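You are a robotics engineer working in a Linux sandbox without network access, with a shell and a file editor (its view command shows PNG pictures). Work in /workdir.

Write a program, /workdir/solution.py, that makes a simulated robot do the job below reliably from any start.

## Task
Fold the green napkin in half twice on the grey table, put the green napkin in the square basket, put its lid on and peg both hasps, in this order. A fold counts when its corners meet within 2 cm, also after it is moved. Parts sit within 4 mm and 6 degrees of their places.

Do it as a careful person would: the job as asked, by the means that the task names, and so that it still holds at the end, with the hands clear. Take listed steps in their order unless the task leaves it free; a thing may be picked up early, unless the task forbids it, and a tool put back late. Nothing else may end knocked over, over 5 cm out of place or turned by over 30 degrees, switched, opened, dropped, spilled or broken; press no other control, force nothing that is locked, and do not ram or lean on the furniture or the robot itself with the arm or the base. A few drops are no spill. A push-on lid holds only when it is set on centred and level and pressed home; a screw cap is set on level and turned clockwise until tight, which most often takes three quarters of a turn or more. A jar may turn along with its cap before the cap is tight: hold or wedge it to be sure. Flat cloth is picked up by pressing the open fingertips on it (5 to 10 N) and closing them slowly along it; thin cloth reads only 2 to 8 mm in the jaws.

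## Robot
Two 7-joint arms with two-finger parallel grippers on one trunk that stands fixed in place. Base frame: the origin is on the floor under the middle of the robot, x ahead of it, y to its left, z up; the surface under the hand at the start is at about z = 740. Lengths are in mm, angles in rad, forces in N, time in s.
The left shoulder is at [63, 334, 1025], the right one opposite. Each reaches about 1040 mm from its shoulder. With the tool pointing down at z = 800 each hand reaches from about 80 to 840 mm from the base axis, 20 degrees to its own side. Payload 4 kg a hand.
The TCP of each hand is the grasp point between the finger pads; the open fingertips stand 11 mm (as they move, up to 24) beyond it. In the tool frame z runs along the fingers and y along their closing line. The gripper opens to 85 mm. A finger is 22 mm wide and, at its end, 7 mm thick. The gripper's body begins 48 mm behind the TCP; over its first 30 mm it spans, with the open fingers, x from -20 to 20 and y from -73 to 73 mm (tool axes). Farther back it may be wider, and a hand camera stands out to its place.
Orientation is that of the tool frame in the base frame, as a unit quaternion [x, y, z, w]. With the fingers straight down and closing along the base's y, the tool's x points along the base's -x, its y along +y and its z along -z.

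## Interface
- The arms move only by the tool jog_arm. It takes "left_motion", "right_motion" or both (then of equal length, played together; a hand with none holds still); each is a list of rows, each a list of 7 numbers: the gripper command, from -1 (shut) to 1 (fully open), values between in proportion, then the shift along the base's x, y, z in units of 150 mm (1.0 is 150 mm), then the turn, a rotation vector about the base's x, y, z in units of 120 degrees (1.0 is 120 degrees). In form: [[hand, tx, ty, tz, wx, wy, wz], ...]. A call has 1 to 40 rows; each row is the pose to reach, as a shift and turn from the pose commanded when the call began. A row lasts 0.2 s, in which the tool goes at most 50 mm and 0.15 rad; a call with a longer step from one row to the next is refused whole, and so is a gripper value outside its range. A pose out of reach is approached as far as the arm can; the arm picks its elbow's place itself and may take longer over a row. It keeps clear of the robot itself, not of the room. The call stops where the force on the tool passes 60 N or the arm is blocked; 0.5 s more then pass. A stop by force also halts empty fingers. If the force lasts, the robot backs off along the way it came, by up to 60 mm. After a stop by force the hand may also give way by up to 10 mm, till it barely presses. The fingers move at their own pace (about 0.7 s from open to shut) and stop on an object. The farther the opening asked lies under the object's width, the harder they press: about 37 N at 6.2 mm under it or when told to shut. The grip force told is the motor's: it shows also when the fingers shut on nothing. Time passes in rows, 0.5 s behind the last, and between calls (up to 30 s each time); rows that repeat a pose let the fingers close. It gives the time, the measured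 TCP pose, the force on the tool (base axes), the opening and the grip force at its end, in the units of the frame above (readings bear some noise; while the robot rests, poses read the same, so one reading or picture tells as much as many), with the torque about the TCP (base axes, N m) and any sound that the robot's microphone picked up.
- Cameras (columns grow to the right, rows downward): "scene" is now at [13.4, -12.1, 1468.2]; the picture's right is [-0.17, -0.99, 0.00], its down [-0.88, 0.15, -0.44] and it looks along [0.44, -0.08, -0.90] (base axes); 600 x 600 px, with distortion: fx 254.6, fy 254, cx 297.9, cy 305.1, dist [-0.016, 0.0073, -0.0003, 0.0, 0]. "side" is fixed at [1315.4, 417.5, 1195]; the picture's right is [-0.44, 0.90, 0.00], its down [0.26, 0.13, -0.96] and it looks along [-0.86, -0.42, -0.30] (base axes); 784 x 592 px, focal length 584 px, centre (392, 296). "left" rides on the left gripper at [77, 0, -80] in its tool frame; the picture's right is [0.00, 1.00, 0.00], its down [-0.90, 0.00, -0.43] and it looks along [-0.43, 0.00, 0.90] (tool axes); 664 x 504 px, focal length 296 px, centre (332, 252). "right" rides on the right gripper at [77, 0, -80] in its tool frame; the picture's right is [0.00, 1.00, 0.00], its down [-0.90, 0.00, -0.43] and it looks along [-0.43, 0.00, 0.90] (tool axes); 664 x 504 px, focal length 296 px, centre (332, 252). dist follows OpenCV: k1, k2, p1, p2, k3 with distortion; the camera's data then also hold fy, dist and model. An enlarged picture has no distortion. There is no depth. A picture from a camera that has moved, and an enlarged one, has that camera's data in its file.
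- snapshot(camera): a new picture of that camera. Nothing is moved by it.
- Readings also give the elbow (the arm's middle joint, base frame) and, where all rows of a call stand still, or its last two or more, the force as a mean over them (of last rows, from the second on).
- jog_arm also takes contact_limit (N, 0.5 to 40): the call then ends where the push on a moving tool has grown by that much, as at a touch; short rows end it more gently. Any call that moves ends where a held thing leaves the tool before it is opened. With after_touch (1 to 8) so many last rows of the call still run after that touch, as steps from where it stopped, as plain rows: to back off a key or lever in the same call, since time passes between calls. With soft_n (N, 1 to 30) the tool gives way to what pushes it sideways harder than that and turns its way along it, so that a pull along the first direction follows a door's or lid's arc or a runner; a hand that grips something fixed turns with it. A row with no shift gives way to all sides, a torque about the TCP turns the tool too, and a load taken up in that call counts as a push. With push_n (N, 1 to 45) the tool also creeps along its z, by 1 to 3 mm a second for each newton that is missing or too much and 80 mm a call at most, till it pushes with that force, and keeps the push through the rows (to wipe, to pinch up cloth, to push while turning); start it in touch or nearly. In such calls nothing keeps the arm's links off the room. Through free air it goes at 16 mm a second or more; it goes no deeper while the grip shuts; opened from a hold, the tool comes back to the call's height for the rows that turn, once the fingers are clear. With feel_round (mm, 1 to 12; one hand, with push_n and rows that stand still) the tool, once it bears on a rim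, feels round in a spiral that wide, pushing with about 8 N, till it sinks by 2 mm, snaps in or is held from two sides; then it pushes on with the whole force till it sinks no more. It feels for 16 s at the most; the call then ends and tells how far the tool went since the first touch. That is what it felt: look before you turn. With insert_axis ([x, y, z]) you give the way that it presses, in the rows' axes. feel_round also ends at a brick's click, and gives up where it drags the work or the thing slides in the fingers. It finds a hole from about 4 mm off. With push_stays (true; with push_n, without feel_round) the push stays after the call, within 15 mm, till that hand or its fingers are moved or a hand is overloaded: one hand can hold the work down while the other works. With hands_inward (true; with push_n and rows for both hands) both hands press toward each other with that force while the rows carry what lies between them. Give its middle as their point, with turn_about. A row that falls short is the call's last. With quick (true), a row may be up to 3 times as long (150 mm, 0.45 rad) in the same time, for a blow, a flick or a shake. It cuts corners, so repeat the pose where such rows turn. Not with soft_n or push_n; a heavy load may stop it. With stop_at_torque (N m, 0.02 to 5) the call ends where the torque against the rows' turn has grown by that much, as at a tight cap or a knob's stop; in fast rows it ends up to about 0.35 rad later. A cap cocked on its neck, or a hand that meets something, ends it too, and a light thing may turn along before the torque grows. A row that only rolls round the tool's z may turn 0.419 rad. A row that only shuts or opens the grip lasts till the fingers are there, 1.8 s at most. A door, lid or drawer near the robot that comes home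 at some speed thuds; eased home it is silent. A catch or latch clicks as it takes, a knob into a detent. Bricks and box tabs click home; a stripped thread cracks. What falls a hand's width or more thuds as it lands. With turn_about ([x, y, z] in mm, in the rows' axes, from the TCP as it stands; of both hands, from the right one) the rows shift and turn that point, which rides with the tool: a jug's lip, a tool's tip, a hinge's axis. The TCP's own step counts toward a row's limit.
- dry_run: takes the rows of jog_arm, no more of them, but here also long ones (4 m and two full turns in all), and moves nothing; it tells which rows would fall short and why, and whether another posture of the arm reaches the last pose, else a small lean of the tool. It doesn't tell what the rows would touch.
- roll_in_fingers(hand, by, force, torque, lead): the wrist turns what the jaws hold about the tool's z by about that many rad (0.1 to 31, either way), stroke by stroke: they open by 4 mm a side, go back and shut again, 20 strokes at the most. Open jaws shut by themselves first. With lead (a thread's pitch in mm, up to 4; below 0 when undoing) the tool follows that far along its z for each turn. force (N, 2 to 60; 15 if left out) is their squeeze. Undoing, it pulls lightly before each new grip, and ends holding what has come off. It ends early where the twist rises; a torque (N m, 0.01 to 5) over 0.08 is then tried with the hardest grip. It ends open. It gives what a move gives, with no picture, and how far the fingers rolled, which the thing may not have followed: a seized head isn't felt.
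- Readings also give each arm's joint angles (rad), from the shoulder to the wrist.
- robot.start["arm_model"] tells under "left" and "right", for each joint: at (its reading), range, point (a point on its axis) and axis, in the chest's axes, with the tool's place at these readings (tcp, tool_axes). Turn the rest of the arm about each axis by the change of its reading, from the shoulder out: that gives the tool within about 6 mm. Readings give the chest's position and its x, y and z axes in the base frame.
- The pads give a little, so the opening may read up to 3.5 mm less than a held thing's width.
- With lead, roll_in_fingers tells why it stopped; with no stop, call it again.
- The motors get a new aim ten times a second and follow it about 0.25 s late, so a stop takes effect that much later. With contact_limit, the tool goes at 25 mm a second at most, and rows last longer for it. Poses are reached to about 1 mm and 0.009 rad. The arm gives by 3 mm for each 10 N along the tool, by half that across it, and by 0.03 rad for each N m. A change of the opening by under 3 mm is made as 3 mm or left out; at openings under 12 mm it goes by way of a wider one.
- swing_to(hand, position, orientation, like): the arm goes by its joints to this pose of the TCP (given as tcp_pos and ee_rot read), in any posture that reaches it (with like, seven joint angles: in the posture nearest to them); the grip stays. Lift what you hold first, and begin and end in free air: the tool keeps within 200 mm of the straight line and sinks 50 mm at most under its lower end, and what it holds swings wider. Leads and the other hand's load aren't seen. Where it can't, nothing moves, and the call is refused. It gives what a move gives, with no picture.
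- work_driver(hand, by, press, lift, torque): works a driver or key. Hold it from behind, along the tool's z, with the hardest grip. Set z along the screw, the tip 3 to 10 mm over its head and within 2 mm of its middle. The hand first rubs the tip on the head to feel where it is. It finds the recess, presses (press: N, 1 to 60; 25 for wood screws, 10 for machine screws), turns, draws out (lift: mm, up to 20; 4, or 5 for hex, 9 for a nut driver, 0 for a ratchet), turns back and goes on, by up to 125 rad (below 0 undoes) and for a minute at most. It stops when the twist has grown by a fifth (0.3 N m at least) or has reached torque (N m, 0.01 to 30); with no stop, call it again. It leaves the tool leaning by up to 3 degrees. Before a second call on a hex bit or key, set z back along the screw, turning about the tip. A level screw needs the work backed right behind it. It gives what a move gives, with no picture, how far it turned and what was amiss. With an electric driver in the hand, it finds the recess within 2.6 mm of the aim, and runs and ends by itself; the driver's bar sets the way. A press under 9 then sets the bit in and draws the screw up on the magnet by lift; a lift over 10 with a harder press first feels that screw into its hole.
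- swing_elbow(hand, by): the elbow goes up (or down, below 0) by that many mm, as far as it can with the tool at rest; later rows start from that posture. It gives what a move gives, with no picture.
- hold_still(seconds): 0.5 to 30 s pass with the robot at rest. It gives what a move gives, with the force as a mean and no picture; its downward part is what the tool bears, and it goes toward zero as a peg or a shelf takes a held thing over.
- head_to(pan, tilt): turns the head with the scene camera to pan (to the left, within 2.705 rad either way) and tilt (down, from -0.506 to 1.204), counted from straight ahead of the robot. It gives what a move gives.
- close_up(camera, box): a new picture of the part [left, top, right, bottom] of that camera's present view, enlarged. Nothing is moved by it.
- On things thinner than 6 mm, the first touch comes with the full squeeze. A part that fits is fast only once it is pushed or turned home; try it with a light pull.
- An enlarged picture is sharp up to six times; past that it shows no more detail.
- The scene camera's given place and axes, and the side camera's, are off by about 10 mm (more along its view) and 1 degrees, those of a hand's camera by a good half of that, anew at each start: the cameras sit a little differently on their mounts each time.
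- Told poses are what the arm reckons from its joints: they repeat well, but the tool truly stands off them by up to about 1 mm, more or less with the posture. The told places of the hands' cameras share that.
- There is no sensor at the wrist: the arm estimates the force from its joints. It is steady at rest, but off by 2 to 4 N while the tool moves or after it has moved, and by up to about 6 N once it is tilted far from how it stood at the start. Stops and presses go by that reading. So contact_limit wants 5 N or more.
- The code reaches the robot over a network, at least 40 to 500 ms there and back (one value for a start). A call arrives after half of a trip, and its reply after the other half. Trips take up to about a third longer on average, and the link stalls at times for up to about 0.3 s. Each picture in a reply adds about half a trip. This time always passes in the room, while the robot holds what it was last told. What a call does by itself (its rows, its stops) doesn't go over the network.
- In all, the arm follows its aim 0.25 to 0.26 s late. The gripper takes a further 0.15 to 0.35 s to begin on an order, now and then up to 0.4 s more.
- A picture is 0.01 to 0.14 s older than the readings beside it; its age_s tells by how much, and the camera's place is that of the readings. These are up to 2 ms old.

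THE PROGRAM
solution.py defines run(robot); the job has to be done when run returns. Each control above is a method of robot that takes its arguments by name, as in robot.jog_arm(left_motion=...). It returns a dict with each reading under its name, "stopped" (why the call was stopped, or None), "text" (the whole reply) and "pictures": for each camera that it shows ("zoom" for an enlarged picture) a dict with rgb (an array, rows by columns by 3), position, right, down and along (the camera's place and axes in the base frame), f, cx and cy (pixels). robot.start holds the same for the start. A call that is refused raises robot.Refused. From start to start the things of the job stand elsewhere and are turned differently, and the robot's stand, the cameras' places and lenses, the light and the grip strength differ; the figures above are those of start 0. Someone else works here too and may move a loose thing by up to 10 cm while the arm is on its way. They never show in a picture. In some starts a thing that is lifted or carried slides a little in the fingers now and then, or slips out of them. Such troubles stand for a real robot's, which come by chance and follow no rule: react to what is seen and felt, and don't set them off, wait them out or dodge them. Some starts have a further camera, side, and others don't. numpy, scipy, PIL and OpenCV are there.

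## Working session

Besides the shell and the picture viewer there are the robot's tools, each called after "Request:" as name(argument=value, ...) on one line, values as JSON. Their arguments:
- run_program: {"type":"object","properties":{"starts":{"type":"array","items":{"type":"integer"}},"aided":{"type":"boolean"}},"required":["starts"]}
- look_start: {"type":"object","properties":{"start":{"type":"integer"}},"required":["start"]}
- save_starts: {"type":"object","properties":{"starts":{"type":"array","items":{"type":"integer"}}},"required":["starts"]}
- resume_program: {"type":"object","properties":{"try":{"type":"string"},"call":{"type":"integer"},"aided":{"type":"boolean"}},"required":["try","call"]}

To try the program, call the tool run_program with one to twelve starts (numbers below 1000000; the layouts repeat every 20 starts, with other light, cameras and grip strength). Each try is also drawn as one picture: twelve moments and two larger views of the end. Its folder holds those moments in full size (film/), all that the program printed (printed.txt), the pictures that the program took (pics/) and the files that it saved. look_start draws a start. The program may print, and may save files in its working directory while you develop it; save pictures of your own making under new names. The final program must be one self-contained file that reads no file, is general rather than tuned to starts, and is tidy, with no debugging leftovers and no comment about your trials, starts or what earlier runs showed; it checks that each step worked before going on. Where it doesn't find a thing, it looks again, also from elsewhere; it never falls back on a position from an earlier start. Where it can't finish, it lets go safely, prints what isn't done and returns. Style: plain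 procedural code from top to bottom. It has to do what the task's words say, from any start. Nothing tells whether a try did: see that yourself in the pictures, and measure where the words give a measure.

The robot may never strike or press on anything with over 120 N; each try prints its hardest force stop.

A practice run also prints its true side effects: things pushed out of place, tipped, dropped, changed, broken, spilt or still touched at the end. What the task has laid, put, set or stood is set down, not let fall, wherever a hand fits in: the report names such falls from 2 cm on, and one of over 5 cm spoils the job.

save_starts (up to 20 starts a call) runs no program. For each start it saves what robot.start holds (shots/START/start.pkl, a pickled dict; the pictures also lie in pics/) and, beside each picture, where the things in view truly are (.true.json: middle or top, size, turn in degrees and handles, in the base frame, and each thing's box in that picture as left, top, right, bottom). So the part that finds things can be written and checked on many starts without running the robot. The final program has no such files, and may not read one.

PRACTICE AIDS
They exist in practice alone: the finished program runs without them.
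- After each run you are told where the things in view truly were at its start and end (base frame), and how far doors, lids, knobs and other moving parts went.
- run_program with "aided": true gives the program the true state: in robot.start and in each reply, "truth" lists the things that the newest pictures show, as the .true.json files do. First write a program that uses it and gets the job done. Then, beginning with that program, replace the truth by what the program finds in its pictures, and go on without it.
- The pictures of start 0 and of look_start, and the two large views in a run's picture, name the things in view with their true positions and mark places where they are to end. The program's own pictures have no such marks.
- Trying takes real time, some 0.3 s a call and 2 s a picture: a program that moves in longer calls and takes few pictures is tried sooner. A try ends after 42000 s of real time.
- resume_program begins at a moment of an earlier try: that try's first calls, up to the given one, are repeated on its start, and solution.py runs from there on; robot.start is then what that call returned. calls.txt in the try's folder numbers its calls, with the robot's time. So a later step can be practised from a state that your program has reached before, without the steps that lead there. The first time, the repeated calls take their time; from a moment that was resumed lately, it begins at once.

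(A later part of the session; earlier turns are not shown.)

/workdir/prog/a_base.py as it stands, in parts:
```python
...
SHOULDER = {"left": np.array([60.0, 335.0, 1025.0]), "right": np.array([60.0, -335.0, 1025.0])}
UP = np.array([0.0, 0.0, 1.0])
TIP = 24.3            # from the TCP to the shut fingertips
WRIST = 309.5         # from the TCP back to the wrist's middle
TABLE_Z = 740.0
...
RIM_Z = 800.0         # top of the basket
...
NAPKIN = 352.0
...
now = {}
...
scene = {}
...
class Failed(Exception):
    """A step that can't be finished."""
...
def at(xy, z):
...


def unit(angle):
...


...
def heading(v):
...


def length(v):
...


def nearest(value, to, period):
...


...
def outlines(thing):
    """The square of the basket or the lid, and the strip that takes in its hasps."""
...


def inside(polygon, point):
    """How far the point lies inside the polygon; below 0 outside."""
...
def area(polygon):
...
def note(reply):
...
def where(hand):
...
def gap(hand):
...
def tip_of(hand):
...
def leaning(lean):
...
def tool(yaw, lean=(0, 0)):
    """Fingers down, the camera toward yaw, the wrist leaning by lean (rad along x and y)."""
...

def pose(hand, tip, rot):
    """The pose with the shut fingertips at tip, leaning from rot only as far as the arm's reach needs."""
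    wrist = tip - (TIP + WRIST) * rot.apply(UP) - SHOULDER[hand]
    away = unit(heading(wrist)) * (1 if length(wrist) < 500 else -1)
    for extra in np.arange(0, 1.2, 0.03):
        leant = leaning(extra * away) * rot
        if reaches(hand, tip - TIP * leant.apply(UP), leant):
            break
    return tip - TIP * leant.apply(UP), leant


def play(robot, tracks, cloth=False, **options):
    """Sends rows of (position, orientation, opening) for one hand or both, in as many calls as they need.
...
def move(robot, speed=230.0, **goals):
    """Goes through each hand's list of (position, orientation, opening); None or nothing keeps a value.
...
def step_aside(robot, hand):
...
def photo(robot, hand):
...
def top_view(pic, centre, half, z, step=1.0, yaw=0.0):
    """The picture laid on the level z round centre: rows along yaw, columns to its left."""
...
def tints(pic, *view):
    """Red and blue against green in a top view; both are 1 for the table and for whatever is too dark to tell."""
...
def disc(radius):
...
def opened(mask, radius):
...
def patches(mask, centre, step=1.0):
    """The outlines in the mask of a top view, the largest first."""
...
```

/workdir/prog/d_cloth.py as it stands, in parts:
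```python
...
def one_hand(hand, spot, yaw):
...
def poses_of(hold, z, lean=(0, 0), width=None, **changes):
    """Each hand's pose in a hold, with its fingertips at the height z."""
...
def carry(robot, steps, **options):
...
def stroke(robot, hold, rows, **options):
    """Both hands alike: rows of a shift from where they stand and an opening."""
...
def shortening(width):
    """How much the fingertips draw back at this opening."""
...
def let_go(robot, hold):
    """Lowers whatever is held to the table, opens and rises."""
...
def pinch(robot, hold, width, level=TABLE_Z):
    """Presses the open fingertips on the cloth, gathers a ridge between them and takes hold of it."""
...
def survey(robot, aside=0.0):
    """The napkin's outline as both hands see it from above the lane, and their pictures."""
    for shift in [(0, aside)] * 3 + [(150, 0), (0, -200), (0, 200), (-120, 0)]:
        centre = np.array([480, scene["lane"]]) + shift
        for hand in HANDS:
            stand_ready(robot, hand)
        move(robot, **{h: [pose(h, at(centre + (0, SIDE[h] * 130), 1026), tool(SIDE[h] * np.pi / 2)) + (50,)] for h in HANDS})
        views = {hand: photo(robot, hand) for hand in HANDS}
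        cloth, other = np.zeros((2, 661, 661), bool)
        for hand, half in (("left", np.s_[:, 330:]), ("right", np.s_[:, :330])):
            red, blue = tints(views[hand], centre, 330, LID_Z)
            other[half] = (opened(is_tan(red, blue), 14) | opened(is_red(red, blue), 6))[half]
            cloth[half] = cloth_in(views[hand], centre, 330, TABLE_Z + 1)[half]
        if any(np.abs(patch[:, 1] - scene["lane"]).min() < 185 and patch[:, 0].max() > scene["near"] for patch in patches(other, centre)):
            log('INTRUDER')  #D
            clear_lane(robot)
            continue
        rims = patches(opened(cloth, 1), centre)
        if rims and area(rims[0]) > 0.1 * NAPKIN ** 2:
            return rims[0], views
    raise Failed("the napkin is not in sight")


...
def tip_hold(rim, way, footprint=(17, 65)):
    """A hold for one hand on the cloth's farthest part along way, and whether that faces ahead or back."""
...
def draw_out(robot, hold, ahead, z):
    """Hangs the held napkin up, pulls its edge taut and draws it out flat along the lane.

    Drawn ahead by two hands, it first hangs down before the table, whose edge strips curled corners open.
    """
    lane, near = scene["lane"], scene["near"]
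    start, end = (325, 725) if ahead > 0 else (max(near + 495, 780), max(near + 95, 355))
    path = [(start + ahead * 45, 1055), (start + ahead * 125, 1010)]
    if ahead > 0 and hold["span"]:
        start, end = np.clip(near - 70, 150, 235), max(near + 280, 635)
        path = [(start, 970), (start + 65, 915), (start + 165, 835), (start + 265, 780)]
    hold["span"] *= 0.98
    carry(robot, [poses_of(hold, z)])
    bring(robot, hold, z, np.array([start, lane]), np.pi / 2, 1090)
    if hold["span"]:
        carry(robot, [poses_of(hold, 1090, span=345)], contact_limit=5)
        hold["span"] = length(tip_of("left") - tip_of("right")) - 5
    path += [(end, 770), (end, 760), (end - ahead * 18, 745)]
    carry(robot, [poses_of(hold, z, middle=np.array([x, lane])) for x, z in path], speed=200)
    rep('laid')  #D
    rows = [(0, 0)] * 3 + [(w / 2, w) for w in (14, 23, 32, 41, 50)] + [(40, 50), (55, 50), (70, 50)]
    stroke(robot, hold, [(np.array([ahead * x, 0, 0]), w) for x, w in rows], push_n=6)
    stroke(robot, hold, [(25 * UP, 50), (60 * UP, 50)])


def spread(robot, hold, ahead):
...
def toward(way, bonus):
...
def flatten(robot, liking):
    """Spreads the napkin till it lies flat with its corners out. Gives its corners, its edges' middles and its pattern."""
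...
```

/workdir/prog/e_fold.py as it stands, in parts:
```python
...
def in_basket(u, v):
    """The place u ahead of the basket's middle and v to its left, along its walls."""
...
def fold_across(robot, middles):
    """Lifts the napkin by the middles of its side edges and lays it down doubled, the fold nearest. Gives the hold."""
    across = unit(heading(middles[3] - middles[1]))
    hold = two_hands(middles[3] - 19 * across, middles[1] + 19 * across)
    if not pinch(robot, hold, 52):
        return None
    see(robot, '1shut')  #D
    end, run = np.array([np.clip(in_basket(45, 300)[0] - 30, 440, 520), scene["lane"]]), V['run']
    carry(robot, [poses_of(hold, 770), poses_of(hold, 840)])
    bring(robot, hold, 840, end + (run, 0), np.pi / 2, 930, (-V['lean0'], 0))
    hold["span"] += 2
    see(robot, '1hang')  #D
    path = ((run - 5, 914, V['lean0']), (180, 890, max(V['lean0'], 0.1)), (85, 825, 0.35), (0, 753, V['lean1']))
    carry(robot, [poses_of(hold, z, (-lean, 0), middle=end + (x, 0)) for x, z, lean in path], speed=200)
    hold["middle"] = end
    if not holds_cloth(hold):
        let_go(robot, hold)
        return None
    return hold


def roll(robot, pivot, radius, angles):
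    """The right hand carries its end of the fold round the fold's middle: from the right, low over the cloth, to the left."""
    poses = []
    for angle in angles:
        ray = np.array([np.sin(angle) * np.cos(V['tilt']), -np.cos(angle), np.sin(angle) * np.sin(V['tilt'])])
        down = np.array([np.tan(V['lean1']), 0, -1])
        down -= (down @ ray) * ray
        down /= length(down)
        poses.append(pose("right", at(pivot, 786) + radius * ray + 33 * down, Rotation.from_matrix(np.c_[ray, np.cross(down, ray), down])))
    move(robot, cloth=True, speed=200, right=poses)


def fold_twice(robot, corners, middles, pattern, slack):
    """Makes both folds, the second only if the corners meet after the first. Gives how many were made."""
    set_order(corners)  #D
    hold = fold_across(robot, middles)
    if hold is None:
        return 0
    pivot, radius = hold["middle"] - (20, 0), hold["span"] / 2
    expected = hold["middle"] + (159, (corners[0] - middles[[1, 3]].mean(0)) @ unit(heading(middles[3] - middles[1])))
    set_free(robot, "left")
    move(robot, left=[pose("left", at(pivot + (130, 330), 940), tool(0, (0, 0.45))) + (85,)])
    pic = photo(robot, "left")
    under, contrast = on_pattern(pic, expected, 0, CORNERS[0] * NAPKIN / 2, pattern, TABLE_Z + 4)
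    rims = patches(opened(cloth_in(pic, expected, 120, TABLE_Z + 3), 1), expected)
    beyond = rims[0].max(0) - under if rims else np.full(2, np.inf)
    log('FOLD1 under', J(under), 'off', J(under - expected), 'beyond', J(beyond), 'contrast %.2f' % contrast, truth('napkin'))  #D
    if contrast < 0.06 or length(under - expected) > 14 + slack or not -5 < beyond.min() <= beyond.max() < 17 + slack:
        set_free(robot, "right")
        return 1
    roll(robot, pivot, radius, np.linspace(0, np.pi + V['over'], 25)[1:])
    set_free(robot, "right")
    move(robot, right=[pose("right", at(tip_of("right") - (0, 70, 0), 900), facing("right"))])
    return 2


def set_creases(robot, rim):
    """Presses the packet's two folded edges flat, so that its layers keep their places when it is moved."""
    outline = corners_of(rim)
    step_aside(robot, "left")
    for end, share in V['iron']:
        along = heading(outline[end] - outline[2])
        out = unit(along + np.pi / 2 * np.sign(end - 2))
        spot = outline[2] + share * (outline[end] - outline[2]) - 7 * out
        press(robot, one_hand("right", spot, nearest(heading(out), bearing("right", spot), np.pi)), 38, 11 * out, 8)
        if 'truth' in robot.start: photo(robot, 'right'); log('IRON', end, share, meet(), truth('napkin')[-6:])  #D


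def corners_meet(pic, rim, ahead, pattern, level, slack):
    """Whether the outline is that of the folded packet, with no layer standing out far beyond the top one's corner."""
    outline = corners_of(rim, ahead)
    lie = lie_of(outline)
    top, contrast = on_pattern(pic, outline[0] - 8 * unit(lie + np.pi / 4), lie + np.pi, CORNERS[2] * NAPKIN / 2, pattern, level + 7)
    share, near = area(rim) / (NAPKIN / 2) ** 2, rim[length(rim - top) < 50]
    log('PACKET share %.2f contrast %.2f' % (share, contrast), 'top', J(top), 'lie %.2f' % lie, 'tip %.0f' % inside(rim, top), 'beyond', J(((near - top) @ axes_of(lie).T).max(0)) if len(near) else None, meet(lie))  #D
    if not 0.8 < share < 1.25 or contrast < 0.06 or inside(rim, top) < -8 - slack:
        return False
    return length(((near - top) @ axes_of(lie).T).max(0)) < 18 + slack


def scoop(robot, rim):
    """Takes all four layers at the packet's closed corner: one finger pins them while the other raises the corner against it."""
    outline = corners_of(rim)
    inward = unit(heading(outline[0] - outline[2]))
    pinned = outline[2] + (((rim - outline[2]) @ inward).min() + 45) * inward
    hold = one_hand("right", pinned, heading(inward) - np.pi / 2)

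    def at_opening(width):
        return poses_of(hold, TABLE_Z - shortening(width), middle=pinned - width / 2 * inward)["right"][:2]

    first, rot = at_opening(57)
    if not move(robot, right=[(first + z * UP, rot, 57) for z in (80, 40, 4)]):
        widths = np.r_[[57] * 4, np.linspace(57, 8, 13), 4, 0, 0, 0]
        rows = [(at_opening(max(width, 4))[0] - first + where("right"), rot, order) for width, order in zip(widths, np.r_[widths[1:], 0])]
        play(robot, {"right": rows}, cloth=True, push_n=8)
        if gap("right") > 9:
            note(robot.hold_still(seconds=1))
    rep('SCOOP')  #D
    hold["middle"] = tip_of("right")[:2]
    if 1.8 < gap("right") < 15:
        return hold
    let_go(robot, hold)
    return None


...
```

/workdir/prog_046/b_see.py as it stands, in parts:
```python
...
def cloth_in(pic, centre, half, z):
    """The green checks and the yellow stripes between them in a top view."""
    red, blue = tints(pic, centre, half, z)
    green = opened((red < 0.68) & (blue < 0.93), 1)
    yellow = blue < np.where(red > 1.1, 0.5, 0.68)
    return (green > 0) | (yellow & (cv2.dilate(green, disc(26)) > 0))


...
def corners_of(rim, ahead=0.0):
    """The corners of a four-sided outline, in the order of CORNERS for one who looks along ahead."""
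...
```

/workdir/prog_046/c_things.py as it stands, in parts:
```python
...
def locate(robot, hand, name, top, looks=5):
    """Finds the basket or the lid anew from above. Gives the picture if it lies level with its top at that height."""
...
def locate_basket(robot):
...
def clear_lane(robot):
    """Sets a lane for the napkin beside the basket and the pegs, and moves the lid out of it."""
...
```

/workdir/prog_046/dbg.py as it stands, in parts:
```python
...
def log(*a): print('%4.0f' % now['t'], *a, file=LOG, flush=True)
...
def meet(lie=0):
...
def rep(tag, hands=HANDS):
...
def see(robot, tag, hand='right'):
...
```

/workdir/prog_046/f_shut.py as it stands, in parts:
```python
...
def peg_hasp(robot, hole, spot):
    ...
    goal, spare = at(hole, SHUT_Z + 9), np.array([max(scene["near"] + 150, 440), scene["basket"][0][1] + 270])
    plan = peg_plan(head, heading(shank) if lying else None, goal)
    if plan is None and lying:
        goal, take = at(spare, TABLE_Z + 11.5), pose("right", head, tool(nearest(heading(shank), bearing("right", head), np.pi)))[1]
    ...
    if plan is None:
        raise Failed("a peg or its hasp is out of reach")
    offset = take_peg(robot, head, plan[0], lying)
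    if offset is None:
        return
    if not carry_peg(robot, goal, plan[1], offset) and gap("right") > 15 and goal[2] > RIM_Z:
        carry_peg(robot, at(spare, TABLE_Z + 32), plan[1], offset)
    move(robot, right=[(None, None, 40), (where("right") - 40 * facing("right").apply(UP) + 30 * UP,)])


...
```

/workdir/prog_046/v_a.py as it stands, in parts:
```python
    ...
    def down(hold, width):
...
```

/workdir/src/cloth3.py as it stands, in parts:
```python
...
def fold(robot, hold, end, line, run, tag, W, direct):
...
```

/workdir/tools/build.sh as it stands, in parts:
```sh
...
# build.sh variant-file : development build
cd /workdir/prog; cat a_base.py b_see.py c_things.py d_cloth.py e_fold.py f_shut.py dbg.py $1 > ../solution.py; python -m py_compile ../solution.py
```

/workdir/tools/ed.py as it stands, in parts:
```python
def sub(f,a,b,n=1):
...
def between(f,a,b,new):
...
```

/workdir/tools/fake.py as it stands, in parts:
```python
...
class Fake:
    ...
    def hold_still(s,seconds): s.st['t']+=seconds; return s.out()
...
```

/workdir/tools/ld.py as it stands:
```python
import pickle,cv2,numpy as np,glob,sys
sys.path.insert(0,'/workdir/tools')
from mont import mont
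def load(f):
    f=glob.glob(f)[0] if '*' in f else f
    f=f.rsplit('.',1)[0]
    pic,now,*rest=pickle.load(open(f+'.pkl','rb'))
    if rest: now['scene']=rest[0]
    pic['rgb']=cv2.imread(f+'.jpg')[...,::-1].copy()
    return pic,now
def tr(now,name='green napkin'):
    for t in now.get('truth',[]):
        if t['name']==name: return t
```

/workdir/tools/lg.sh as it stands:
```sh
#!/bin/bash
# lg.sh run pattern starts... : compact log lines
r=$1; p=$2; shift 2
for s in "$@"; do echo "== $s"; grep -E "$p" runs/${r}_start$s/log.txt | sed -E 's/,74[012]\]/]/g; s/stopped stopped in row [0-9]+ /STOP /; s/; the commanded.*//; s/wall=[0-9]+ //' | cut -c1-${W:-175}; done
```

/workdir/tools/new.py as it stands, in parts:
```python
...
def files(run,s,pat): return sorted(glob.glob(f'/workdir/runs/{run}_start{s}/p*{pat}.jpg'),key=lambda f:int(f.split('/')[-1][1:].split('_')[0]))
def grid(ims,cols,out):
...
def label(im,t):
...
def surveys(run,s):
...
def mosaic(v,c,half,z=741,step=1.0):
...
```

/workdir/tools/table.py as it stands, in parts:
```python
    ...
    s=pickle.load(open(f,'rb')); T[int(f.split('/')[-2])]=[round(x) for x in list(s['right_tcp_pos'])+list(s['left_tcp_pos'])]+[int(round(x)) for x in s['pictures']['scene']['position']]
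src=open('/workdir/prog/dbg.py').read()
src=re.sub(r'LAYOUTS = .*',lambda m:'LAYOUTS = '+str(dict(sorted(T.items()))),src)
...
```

Request:
resume_program(try="053_start64", call=106, aided=true)

```text
start 64: the program ran to its end; ended at 237 s after 20 calls; force stops 0; side effects: none; picture: runs/064_start64/film.png
truly, at the start (base frame, mm): green napkin middle [530.0, -9.0, 758.0], its own corners [[501.0, 0.0, 741.0], [434.0, -81.0, 741.0], [612.0, -126.0, 741.0], [640.0, 124.0, 741.0]], 37% lying open; grey table top [635.0, -90.0, 740.0], turned -90.0 degrees; square basket top [572.0, -274.0, 745.0], turned -6.0 degrees; plaited basket middle [572.0, -274.0, 770.0], turned -6.0 degrees; plaited lid middle [464.0, 422.0, 759.0], turned -149.0 degrees; basket peg middle [333.0, -222.0, 760.0], turned -105.0 degrees; basket peg middle [326.0, -348.0, 760.0], turned -72.0 degrees; folded blue t-shirt middle [481.0, -555.0, 771.0], turned -89.0 degrees; folded blue t-shirt middle [480.0, -563.0, 750.0], turned -91.0 degrees
truly, at the end (base frame, mm): green napkin middle [579.0, -269.0, 748.0], its own corners [[658.0, -194.0, 750.0], [653.0, -188.0, 749.0], [663.0, -180.0, 750.0], [664.0, -176.0, 751.0]], 26% lying open; grey table top [635.0, -90.0, 740.0], turned -90.0 degrees; square basket top [572.0, -274.0, 745.0], turned -6.0 degrees; plaited basket middle [572.0, -274.0, 770.0], turned -6.0 degrees; plaited lid middle [457.0, 429.0, 759.0], turned -90.0 degrees; basket peg middle [333.0, -222.0, 760.0], turned -105.0 degrees; basket peg middle [326.0, -348.0, 760.0], turned -72.0 degrees; folded blue t-shirt middle [481.0, -555.0, 771.0], turned -89.0 degrees; folded blue t-shirt middle [480.0, -563.0, 750.0], turned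 -91.0 degrees
```

```bash
cd /workdir; cut -c1-220 runs/064_start64/log.txt
```

```text
 211 Z start side MEET 17/17 D[673,273,742] CBA [3,-1,0] [5,-3,1] [16,-5,2] tip [480,310,1026] w50.3/50.3
 224 SCOOP wall=90 r [589.1,128.0,765.1] F[-2,-5,8] w3.5 g9 q7 -0.7
 224 Z shut side MEET 16/16 D[671,273,742] CBA [-3,1,1] [2,-1,1] [11,-6,3] tip [540,394,1000] w50.3/3.5
 228 Z wall side MEET 15/15 D[675,-32,744] CBA [-4,1,0] [-6,-8,0] [2,-13,1] tip [540,394,1000] w50.3/3.1
 232 Z down side MEET 17/16 D[666,-173,756] CBA [-1,-2,-1] [-12,-10,-5] [-6,-15,-5] tip [540,394,1000] w50.3/3.9
 237 TOP end MEET 19/19 D[664,-176,751] CBA [-1,-4,-1] [-11,-12,-2] [-6,-18,-1]
```

View /workdir/runs/064_start64/zooms.jpg

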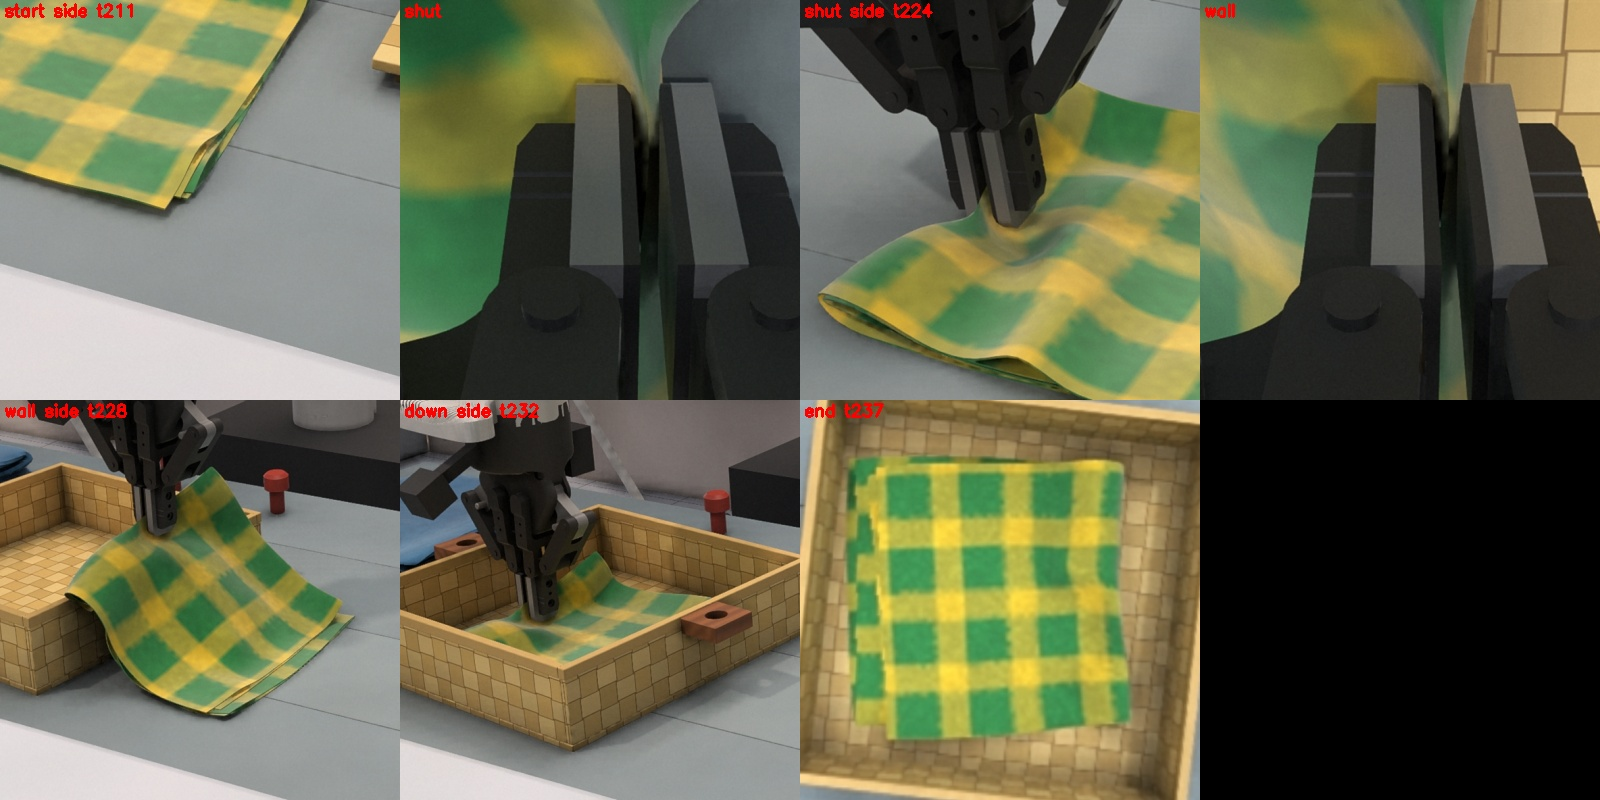

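```bash
cd /workdir; W=190 tools/lg.sh 053 "HOLD|SHAPE|FLAT|FOLD1|PACKET|SHORT|STOP|stopped" 12 15 | sed -E 's/ T \[.*top/ top/'
```

```text
== 12
  54 STOP (left hand): the force on the tool changed by as much as was asked
  62 STOP (left hand): the force on the tool changed by as much as was asked
  74 SHAPE area 0.24 [-115,-104,-146,-141] stray 108 top54
  74 HOLD ('left', 'right') [619,109] span 176 line 1.32 {'right'} 1.0
  98 STOP (left hand): the force on the tool changed by as much as was asked
 113 SHAPE area 0.68 [-42,-90,-10,-73] stray 24 top32
 113 HOLD ('left', 'right') [540,36] span 256 line 3.13 {'left', 'right'} -1.0
 133 STOP (left hand): the force on the tool changed by as much as was asked
 148 SHAPE area 0.93 [4,-6,-40,0] stray 12 top19
 148 HOLD ('left', 'right') [595,275] span 317 line 0.04 set() -1.0
 169 STOP (left hand): the force on the tool changed by as much as was asked
 186 SHAPE area 0.93 [-44,1,2,-4] stray 6 top18
 186 HOLD ('left', 'right') [703,144] span 321 line 1.53 {'right'} 1.0
 206 STOP (left hand): the force on the tool changed by as much as was asked
 218 SHAPE area 0.90 [3,8,-82,5] stray 17 top22
 218 HOLD ('left', 'right') [421,129] span 323 line 1.62 {'right'} -1.0
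 250 SHAPE area 0.91 [-30,7,-39,0] stray 2 top18
 250 HOLD ('left', 'right') [704,150] span 328 line 1.51 {'right'} 1.0
 270 STOP (right hand): the force on the tool changed by as much as was asked
 283 SHAPE area 0.88 [-6,-29,-43,7] stray 18 top18
 283 HOLD ('left', 'right') [443,106] span 299 line 1.78 {'right'} -1.0
 307 STOP (left hand): the force on the tool changed by as much as was asked
 318 SHAPE area 0.88 [-40,4,-39,-9] stray 3 top20
 318 HOLD ('left', 'right') [711,138] span 325 line 1.50 {'right'} 1.0
 340 STOP (left hand): the force on the tool changed by as much as was asked
== 15
  44 STOP (left hand): the force on the tool changed by as much as was asked
  51 STOP (left hand): the force on the tool changed by as much as was asked
  65 SHAPE area 0.30 [-123,-144,-123,-153] stray 58 top70
  65 HOLD ('left', 'right') [447,0] span 207 line 2.73 {'right', 'left'} -1.0
  87 STOP (left hand): the force on the tool changed by as much as was asked
 101 SHAPE area 0.40 [-183,-50,-189,-36] stray 16 top34
 101 HOLD ('left', 'right') [447,103] span 248 line 1.51 {'right'} 1.0
 118 STOP (left hand): the force on the tool changed by as much as was asked
 129 SHAPE area 0.86 [-39,-13,-47,7] stray 11 top28
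 129 HOLD ('left', 'right') [427,140] span 290 line 1.50 {'right'} -1.0
 147 STOP (left hand): the force on the tool changed by as much as was asked
 158 SHAPE area 0.99 [-11,0,0,3] stray 3 top13
 158 FLAT missing [5,0,1,4,1,-1,4,0] sides [346,349,353,352] skew -7 [[637,276],[622,-73],[270,-51],[291,300]] [15,-15]
 158 HOLD ('left', 'right') [450,-25] span 322 line 3.08 {'right', 'left'} -1.0
 179 STOP (right hand): the force on the tool changed by as much as was asked
 193 SHAPE area 0.99 [-3,-4,-4,3] stray 3 top10
 193 FLAT missing [3,3,4,1,2,1,1,1] sides [350,349,348,350] skew 4 [[658,289],[657,-60],[309,-64],[308,287]] [-15,-15]
 221 FOLD1 under [678,285] off [-1,0] beyond [2,-44] contrast 0.10 top26
 227 SHAPE area 0.50 [-175,1,-177,6] stray 3 top10
 227 HOLD ('left', 'right') [643,114] span 320 line 1.57 {'right'} 1.0
 242 STOP (right hand): the force on the tool changed by as much as was asked
 254 SHAPE area 0.60 [-29,6,-116,-46] stray 64 top35
 254 HOLD ('left', 'right') [655,122] span 286 line 1.59 {'right'} 1.0
 273 STOP (right hand): the force on the tool changed by as much as was asked
 284 SHAPE area 0.96 [8,4,-36,2] stray 3 top18
 284 HOLD ('left', 'right') [423,74] span 291 line 1.70 {'right'} -1.0
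 303 STOP (left hand): the force on the tool changed by as much as was asked
 313 SHAPE area 0.94 [-19,9,-8,-20] stray 2 top17
 313 FLAT missing [2,1,4,11,2,0,5,-1] sides [344,354,347,337] skew 11 [[618,276],[626,-78],[279,-84],[275,253]] [-15,-15]
 313 HOLD ('left', 'right') [584,97] span 324 line 1.60 {'right'} 1.0
 335 STOP (right hand): the force on the tool changed by as much as was asked
```

```bash
cd /workdir; python - <<'EOF'
exec(open('/workdir/tools/new.py').read())
ims=[]
for s in (12,15):
    S=surveys('053',s)
    for v,st in S[-10:]:
        c=np.array([540,st['scene']['lane'] if 'scene' in st else 60.])
        ims.append(label(mosaic(v,c,300,741,2.0),'%d t%.0f'%(s,st['t'])))
    ims+= [np.zeros_like(ims[0])]*(-len(ims)%5)
grid(ims,5,'v/a.jpg')
EOF
```

```text
(no output)
```

View /workdir/v/a.jpg

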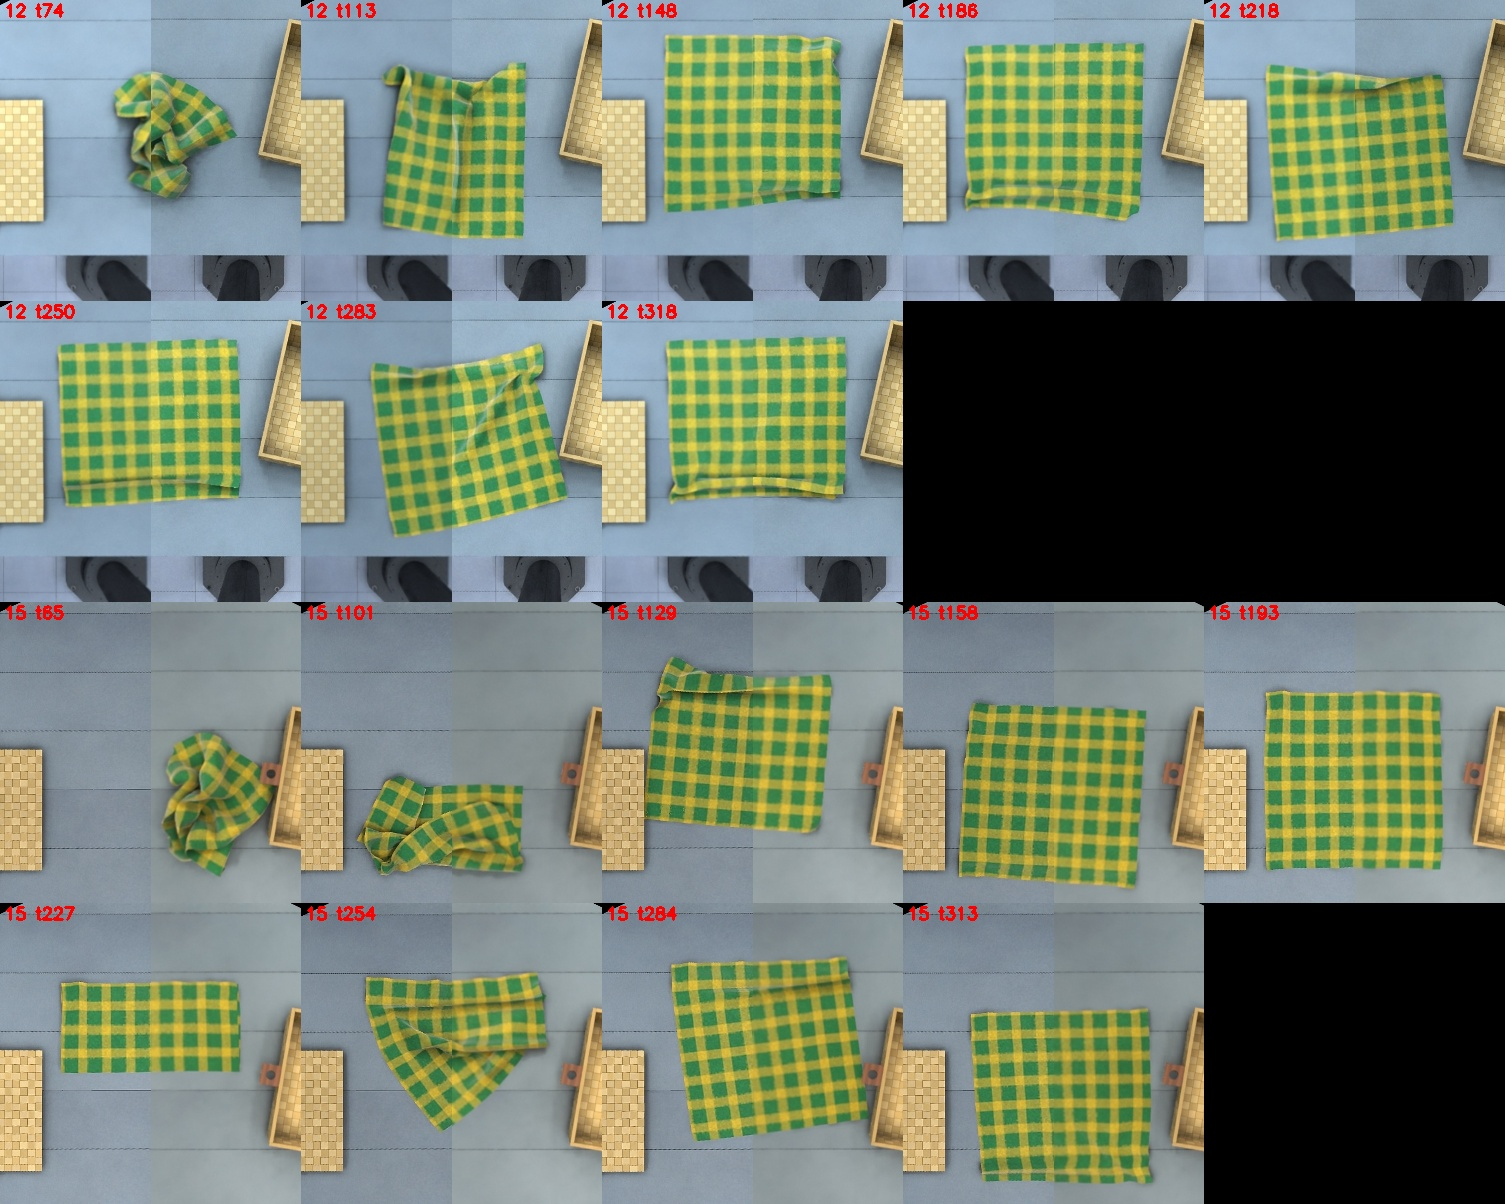

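```bash
cd /workdir; grep -E "laid" runs/053_start12/log.txt | cut -c1-150 | head -8; grep -E "laid" runs/053_start4/log.txt | cut -c1-150 | head -4; python - <<'EOF'
exec(open('/workdir/tools/new.py').read())
f=files('053',15,'left_fold_twice')[0]; pic,st=load(f); c=np.array([679.,285])
a=top_view(pic,c,120,743,0.5)[::-1,::-1]; m=cloth_in(pic,c,120,743)[::-1,::-1]
red,blue=tints(pic,c,120,743); print(np.round(red[60,60:130:4],2),np.round(blue[60,60:130:4],2),pic['white'])
m=cv2.resize(m.astype(np.uint8)*255,a.shape[:2]); grid([cv2.resize(pic['rgb'],a.shape[:2]),a,np.dstack([m]*3)],3,'v/a.jpg')
EOF
```

```text
 104 laid wall=562 l [641.8,253.5,770.5] F[1,-1,5] w1.9 g12 q7 -1.6 | r [641.5,41.2,769.2] F[0,-2,1] w1.9 g36 q7 -2.0
 137 laid wall=913 l [493.5,277.7,769.1] F[0,2,3] w1.9 g36 q7 0.9 | r [492.2,16.5,770.6] F[-2,-2,2] w1.9 g36 q7 -2.0
 174 laid wall=1372 l [493.0,308.6,770.1] F[-1,0,3] w1.9 g33 q7 -2.1 | r [493.6,-14.3,770.0] F[-1,-2,0] w1.9 g36 q7 0.8
 212 laid wall=1710 l [641.9,311.9,769.0] F[-1,0,4] w1.9 g36 q7 -1.9 | r [642.9,-18.3,769.5] F[1,-2,0] w1.9 g26 q7 -1.9
 243 laid wall=1993 l [492.7,317.3,769.8] F[-1,-1,4] w1.9 g36 q7 -2.0 | r [492.5,-21.2,771.1] F[-3,1,6] w1.5 g36 q7 -1.9
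 276 laid wall=2414 l [642.0,313.5,769.9] F[1,-1,2] w1.5 g36 q7 -1.9 | r [642.0,-19.5,770.9] F[1,-1,4] w1.5 g36 q7 -1.9
 312 laid wall=2760 l [493.4,299.4,768.8] F[1,-2,4] w1.9 g36 q7 -2.0 | r [495.4,-2.8,775.1] F[1,0,8] w3.0 g14 q7 -2.0
 345 laid wall=3069 l [641.1,312.5,768.8] F[-1,0,4] w1.9 g35 q7 -1.8 | r [640.8,-18.8,769.3] F[1,-1,-1] w1.9 g36 q7 -1.9
  84 laid wall=415 l [617.1,205.8,768.6] F[2,1,-3] w2.0 g19 q7 -1.6 | r [617.1,-18.5,769.3] F[-1,1,0] w1.6 g27 q7 -2.0
 114 laid wall=709 l [412.5,264.8,768.3] F[0,-3,-1] w2.0 g27 q7 -1.6 | r [413.3,-76.3,769.4] F[-2,3,0] w2.0 g28 q7 0.5
 149 laid wall=1098 l [413.0,263.4,769.0] F[2,-2,0] w2.0 g28 q7 0.9 | r [412.6,-75.7,769.3] F[0,3,0] w2.0 g23 q7 -2.0
 182 laid wall=1497 l [412.0,264.1,769.0] F[1,-3,0] w2.0 g28 q7 -1.7 | r [413.0,-74.8,769.4] F[-2,4,0] w2.0 g28 q7 0.5
[0.6  0.62 0.66 0.89 1.06 1.11 0.93 0.57 0.49 0.5  0.47 0.48 0.48 0.57
 0.9  1.07 1.02 1.  ] [0.61 0.65 0.64 0.61 0.61 0.56 0.53 0.54 0.57 0.56 0.57 0.56 0.56 0.57
 0.5  0.52 0.72 0.98] [0.91503268 1.         1.07692308]
```

View /workdir/v/a.jpg

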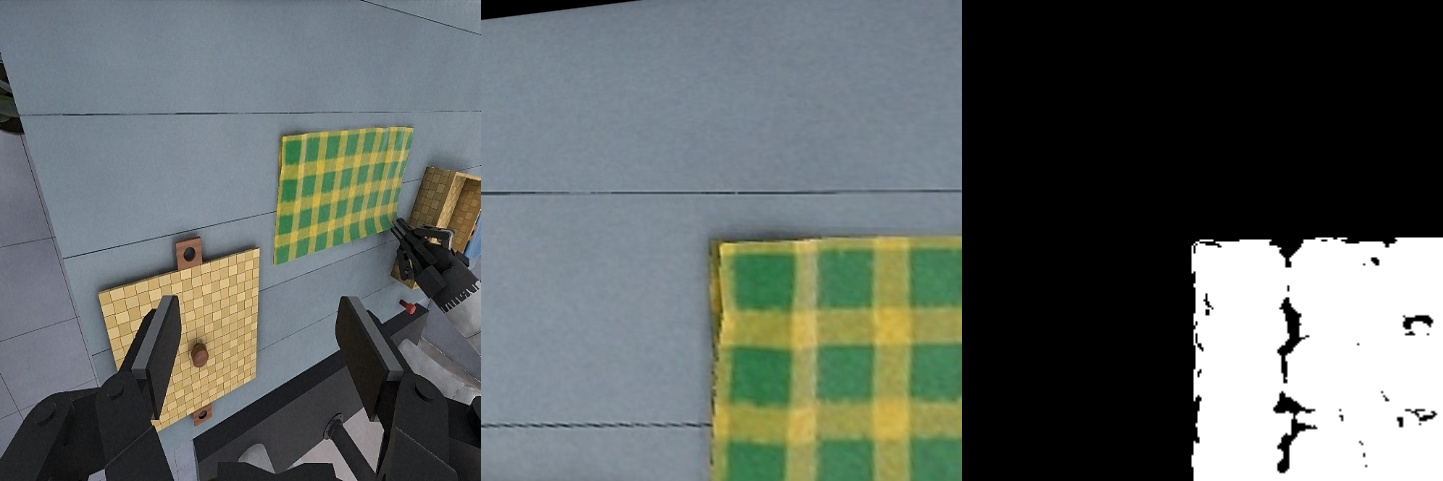

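```bash
cd /workdir; cp -r prog prog_064; python - <<'EOF'
exec(open('/workdir/tools/ed.py').read())
sub('a_base.py','''def pose(hand, tip, rot):
    """The pose with the shut fingertips at tip, leaning from rot only as far as the arm's reach needs."""
    wrist = tip - (TIP + WRIST) * rot.apply(UP) - SHOULDER[hand]
    away = unit(heading(wrist)) * (1 if length(wrist) < 500 else -1)
    for extra in np.arange(0, 1.2, 0.03):
        leant = leaning(extra * away) * rot
''','''def pose(hand, tip, rot, way=None):
    """The pose with the shut fingertips at tip, leaning from rot (along way, if given) only as far as the arm's reach needs."""
    wrist = tip - (TIP + WRIST) * rot.apply(UP) - SHOULDER[hand]
    if way is None:
        way = unit(heading(wrist)) * (1 if length(wrist) < 500 else -1)
    for extra in np.arange(0, 1.2, 0.03):
        leant = leaning(extra * way) * rot
''')
sub('b_see.py','''    """The green checks and the yellow stripes between them in a top view."""''','''    """The green checks and the yellow stripes between them in a top view, with the gaps that glare leaves closed."""''')
sub('b_see.py','''    return (green > 0) | (yellow & (cv2.dilate(green, disc(26)) > 0))''','''    return cv2.morphologyEx(opened(green | yellow & cv2.dilate(green, disc(26)), 2), cv2.MORPH_CLOSE, disc(7))''')
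sub('d_cloth.py','patches(opened(cloth, 1), centre)','patches(cloth, centre)')
sub('d_cloth.py','''    path += [(end, 770), (end, 760), (end - ahead * 18, 745)]''','''    path += [(end, 770), (end, 760), (end - ahead * 18, 744)]''')
sub('d_cloth.py','''    rows = [(0, 0)] * 3 + [(w / 2, w) for w in (14, 23, 32, 41, 50)] + [(40, 50), (55, 50), (70, 50)]
    stroke(robot, hold, [(np.array([ahead * x, 0, 0]), w) for x, w in rows], push_n=6)
''','''    rows = [(0, 0)] * 4 + [(w / 2, w) for w in V['sweep']] + [(x, V['sweep'][-1]) for x in (40, 55, 70)]
    stroke(robot, hold, [(np.array([ahead * x, 0, -shortening(max(w, 10))]), w) for x, w in rows], push_n=V['push'])
    rep('swept')  #D
''')
sub('e_fold.py',"np.clip(in_basket(45, 300)[0] - 30, 440, 520)","np.clip(in_basket(0, 270)[0] - 68, 430, 550)")
sub('e_fold.py','''        poses.append(pose("right", at(pivot, 786) + radius * ray + 33 * down,''','''        poses.append(pose("right", at(pivot + (0, V['yoff'] * angle / np.pi), 786) + radius * ray + 33 * down,''')
sub('e_fold.py',"patches(opened(cloth_in(pic, expected, 120, TABLE_Z + 3), 1), expected)","patches(cloth_in(pic, expected, 120, TABLE_Z + 3), expected)")
between('e_fold.py','def set_creases','def corners_meet','')
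between('e_fold.py','def scoop','',"""def scoop(robot, outline):
    \"\"\"Takes all four layers in the middle of the second fold.

    One finger pins them. The hand is tipped so that the other runs on the table and raises the fold against it.
    \"\"\"
    yaw = heading(outline[1] - outline[2])
    inward = unit(yaw + np.pi / 2)
    pinned = at(outline[1:3].mean(0) + 40 * inward, TABLE_Z + 3)
    tipped = pose("right", pinned, tool(yaw, -0.05 * inward), -unit(yaw))[1]

    def at_opening(width):
        rot = leaning((0.05 - min(3 / (width + 7), 0.2)) * inward) * tipped
        return pinned + rot.apply([0, width / 2, shortening(width) - TIP]), rot

    first = at_opening(52)[0]
    if not move(robot, right=[(first + z * UP, tipped, 52) for z in (80, 40, 3)]):
        widths = np.r_[[52] * 4, np.linspace(52, 8, 12), 4, 0, 0, 0]
        poses = [at_opening(max(width, 4)) for width in widths]
        rows = [(pos - first + where("right"), rot, order) for (pos, rot), order in zip(poses, np.r_[widths[1:], 0])]
        play(robot, {"right": rows}, cloth=True, push_n=8)
        if gap("right") > 9:
            note(robot.hold_still(seconds=1))
    rep('SCOOP', ['right'])  #D
    hold = one_hand("right", tip_of("right")[:2], yaw)
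    if 2.5 < gap("right") < 15:
        return hold
    let_go(robot, hold)
    return None


def haul(robot, hold):
    \"\"\"Draws the packet low over the basket's left wall and lays it down. The hand turns so that the packet always trails it.\"\"\"
    start, first = hold["middle"], unit(hold["line"] - np.pi / 2)
    gate, last = in_basket(0, 130), in_basket(0, 0) - in_basket(0, 1)
    third = length(gate - start) / 3
    knots = np.array([start, start + third * first, gate - third * last, gate])
    path = [np.array([(1 - s) ** 3, 3 * s * (1 - s) ** 2, 3 * s * s * (1 - s), s ** 3]) @ knots for s in np.linspace(0, 1, 11)]
    tail, steps = start - 110 * first, []
    for point in path + [in_basket(0, v) for v in (100, 70, 30, -10, -40, -58)]:
        way = unit(heading(point - tail))
        tail = point - 110 * way
        z = np.interp((in_basket(0, 0) - point) @ last, (-58, -40, -10, 30, 120, 180, 215, 260), (753, 774, 797, 818, 836, 830, 802, 765))
        steps.append(poses_of(hold, z, middle=point, line=heading(way) + np.pi / 2))
    see(robot, 'Tshut')  #D
    if not carry(robot, steps[:-3], speed=150):
        carry(robot, steps[-3:], contact_limit=8)
    rep('HAULED', ['right'])  #D
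    stroke(robot, hold, [(at(way * w / 2, 0), w) for w in (14, 20, 20, 20)] + [(at(way * 10, z), 20) for z in (25, 50, 80, 120)])


def fetch_out(robot, rim):
    \"\"\"Takes the napkin out of the basket by its top layer and draws it out on the table.\"\"\"
    spots = np.array([in_basket(u, v) for u in range(-60, 61, 10) for v in range(-60, 61, 10)])
    step_aside(robot, "left")
    for inset in (38, 53, 68):
        spot = max(spots, key=lambda spot: min(inside(rim, spot), inset) + 0.1 * spot.sum())
        hold = one_hand("right", spot, 0.0)
        if pinch(robot, hold, 50, TABLE_Z + 7):
            carry(robot, [poses_of(hold, 900), poses_of(hold, 1120, middle=spot + (-40, 60))])
            hold["middle"] = spot + (-40, 60)
            draw_out(robot, hold, -1, 1120)
            return
    raise Failed("the napkin lies badly in the basket and could not be taken out")


def stow_packet(robot, pattern, slack):
    \"\"\"Puts the packet in the basket and tells if it lies there with its corners together. If not, it is pulled open on the table.\"\"\"
    for tries_left in range(4, -1, -1):
        locate_basket(robot)
        rim, views = survey(robot, 85)
        outline, walls = corners_of(rim), outlines(scene["basket"])[0]
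        if not (tries_left and inside(walls, outline[1:3].mean(0)) < -130 and corners_meet(views["left"], rim, 0, pattern, TABLE_Z, slack)):
            break
        move(robot, left=[pose("left", at((540, scene["lane"] + 300), 1000), tool(0, (0, 0.5)))])
        hold = scoop(robot, outline)
        if not hold:
            continue
        haul(robot, hold)
        pic = locate(robot, "right", "basket", RIM_Z, 2) or photo(robot, "right")
        centre, yaw = scene["basket"]
        rims = patches(cloth_in(pic, centre, 200, TABLE_Z + 10), centre)
        if rims and area(rims[0]) > 0.05 * NAPKIN ** 2 and inside(rims[0], centre) > -75:
            within = min(inside(outlines(scene["basket"])[0], point) for point in rims[0][::10]) > -3
            if corners_meet(pic, rims[0], nearest(yaw, 0, np.pi / 2), pattern, TABLE_Z + 5, slack) and within and not V.pop('force', 0):
                return True
            if now['t'] > V['limit']: return True  #D
            fetch_out(robot, rims[0])
            clear_lane(robot)
            return False
    plan = tip_hold(rim, unit(np.pi / 4), (45, 85))
    if plan:
        spread(robot, *plan)
    return False


def stow_napkin(robot):
    \"\"\"Folds the napkin and puts it in the basket; begins again wherever its corners do not meet.\"\"\"
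    liking = None
    for attempt in range(7):
        corners, middles, pattern = flatten(robot, liking)
        folds = fold_twice(robot, corners, middles, pattern, attempt)
        if folds == 2 and stow_packet(robot, pattern, attempt):
            return
        liking = toward((1, 0), 200 if folds == 1 else 0)
    raise Failed("the napkin's corners would not stay together")
""")
sub('f_shut.py','''    if offset is None:
        return
''','''    if offset is None:
        return
    if V.get('drop'): return drop_peg(robot, spare)  #D
''')
open('/workdir/prog/dbg.py','a').write('''def drop_peg(robot, spare):
    dx, dy, yaw = V.pop('drop'); rot = tool(yaw, 0.9 * unit(yaw + np.pi * (abs(yaw) < 1)))
    move(robot, right=[(at(where('right'), 900),), pose('right', at(spare + (dx, dy), 880), rot), pose('right', at(spare + (dx, dy), 800), rot), (None, None, 45), (None,), pose('right', at(spare + (dx, dy), 900), rot)])
    log('DROPPED')
''')
EOF
cat > prog/v_b.py <<'EOF'

STARTS = [4, 24, 64, 9, 49, 11, 10, 17, 0, 15, 8, 12]
def variant(k):
    i = STARTS.index(k) if k in STARTS else 0
    return dict(limit=560, run=290, lean0=0.0, lean1=0.45, tilt=0.25, over=(-0.1, -0.05)[i % 2], yoff=(8, 12)[i // 2 % 2], push=9, sweep=(14, 23, 32, 41, 50),
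                force=k in (64, 8), drop={4: (0, 0, 0), 24: (60, -40, 1.4), 9: (120, 0, -1.2), 49: (-30, 30, 0.6), 10: (50, 60, -0.5), 0: (0, 0, 1.9)}.get(k))
EOF
tools/build.sh v_b.py; cat tools/dry.py | head -40; grep -n "sweep\|(25 \* UP" prog/d_cloth.py
```

```text
"""Dry run with stubbed perception: finds plain errors and poses out of reach."""
import sys,os,json,traceback; sys.path.insert(0,'/workdir/tools')
import numpy as np, fake
os.makedirs('/tmp/dry',exist_ok=True); os.chdir('/tmp/dry')
src=open('/workdir/solution.py').read()
for k in (map(int,sys.argv[1:]) if len(sys.argv)>1 else range(20)):
    G={}; exec(compile(src,'solution.py','exec'),G); g=type('o',(),G)
    T=json.load(open(f'/workdir/shots/{k}/pics/000_scene.true.json'))['things']
    th=lambda n:[t for t in T if t['name']==n]
    W=dict(lid=(np.array(th('plaited lid')[0]['centre'][:2]),np.radians(th('plaited lid')[0]['yaw']+90)),basket=(np.array(th('plaited basket')[0]['centre'][:2]),np.radians(th('plaited basket')[0]['yaw']+90)),pegs=[np.array(t['centre'][:2]) for t in th('basket peg')],stage='flat')
    r=fake.Fake(k); r.start.pop('truth',None)
    def photo(robot,hand):
        rot=G['facing'](hand); return dict(rgb=np.zeros((504,664,3),np.uint8),position=G['where'](hand)+rot.apply([77,0,-80]),right=rot.apply([0,1,0]),down=rot.apply([-.9,0,-.43]),along=rot.apply([-.43,0,.9]),f=296,cx=332,cy=252,white=np.ones(3))
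    G['photo']=photo
    def find_plaited(robot,hand,top):
        G['look_down'](robot,hand,np.array([540,G['SIDE'][hand]*260]),1090); return W['lid' if hand=='left' else 'basket'][0]
    G['find_plaited']=find_plaited; G['mount_error']=lambda *a:np.zeros(6)
    G['plaited_in']=lambda pic,guess,top:((lambda t:(t[0],G['nearest'](t[1],0,np.pi)))(W['basket' if top==800 else 'lid']),238,1)
    G['knob_in']=lambda pic,guess,z:W['lid'][0]
    G['pegs_in']=lambda pic,c,half,z:[(p,np.array([5,0])) for p in W['pegs'] if np.abs(p-c).max()<half]
    cl=G['carry_lid']
    def carry_lid(robot,hand,xy,yaw,top):
        W['g']=25; W['z']=781; W['z2']=top+29; d=cl(robot,hand,xy,yaw,top); W['lid']=G['scene']['lid']; W['g']=2.4; W['z']=None; return d
    G['carry_lid']=carry_lid
    tp=G['take_peg']
    def take_peg(robot,head,rot,lying):
        W['g']=22; W['z']=None; W['i']=np.argmin([np.linalg.norm(p-head[:2]) for p in W['pegs']]); return tp(robot,head,rot,lying)
    G['take_peg']=take_peg
    cp=G['carry_peg']
    def carry_peg(robot,goal,rot,offset): W['pegs'][W['i']]=goal[:2]; return cp(robot,goal,rot,offset)
    G['carry_peg']=carry_peg
    ja=r.jog_arm
    def jog(**kw):
        o=ja(**kw)
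        for h in ('left','right'):
            r.st[h+'_gripper_width']=max(r.st[h+'_gripper_width'],W.get('g',2.4))
            if 'contact_limit' in kw and W.get('z') and h+'_motion' in kw:
                r.st[h+'_tcp_pos'][2]=W['z'] if kw[h+'_motion'][0][0]>-.9 else W['z2']
        return r.out()
    r.jog_arm=jog
187:    rows = [(0, 0)] * 4 + [(w / 2, w) for w in V['sweep']] + [(x, V['sweep'][-1]) for x in (40, 55, 70)]
190:    stroke(robot, hold, [(25 * UP, 50), (60 * UP, 50)])
```

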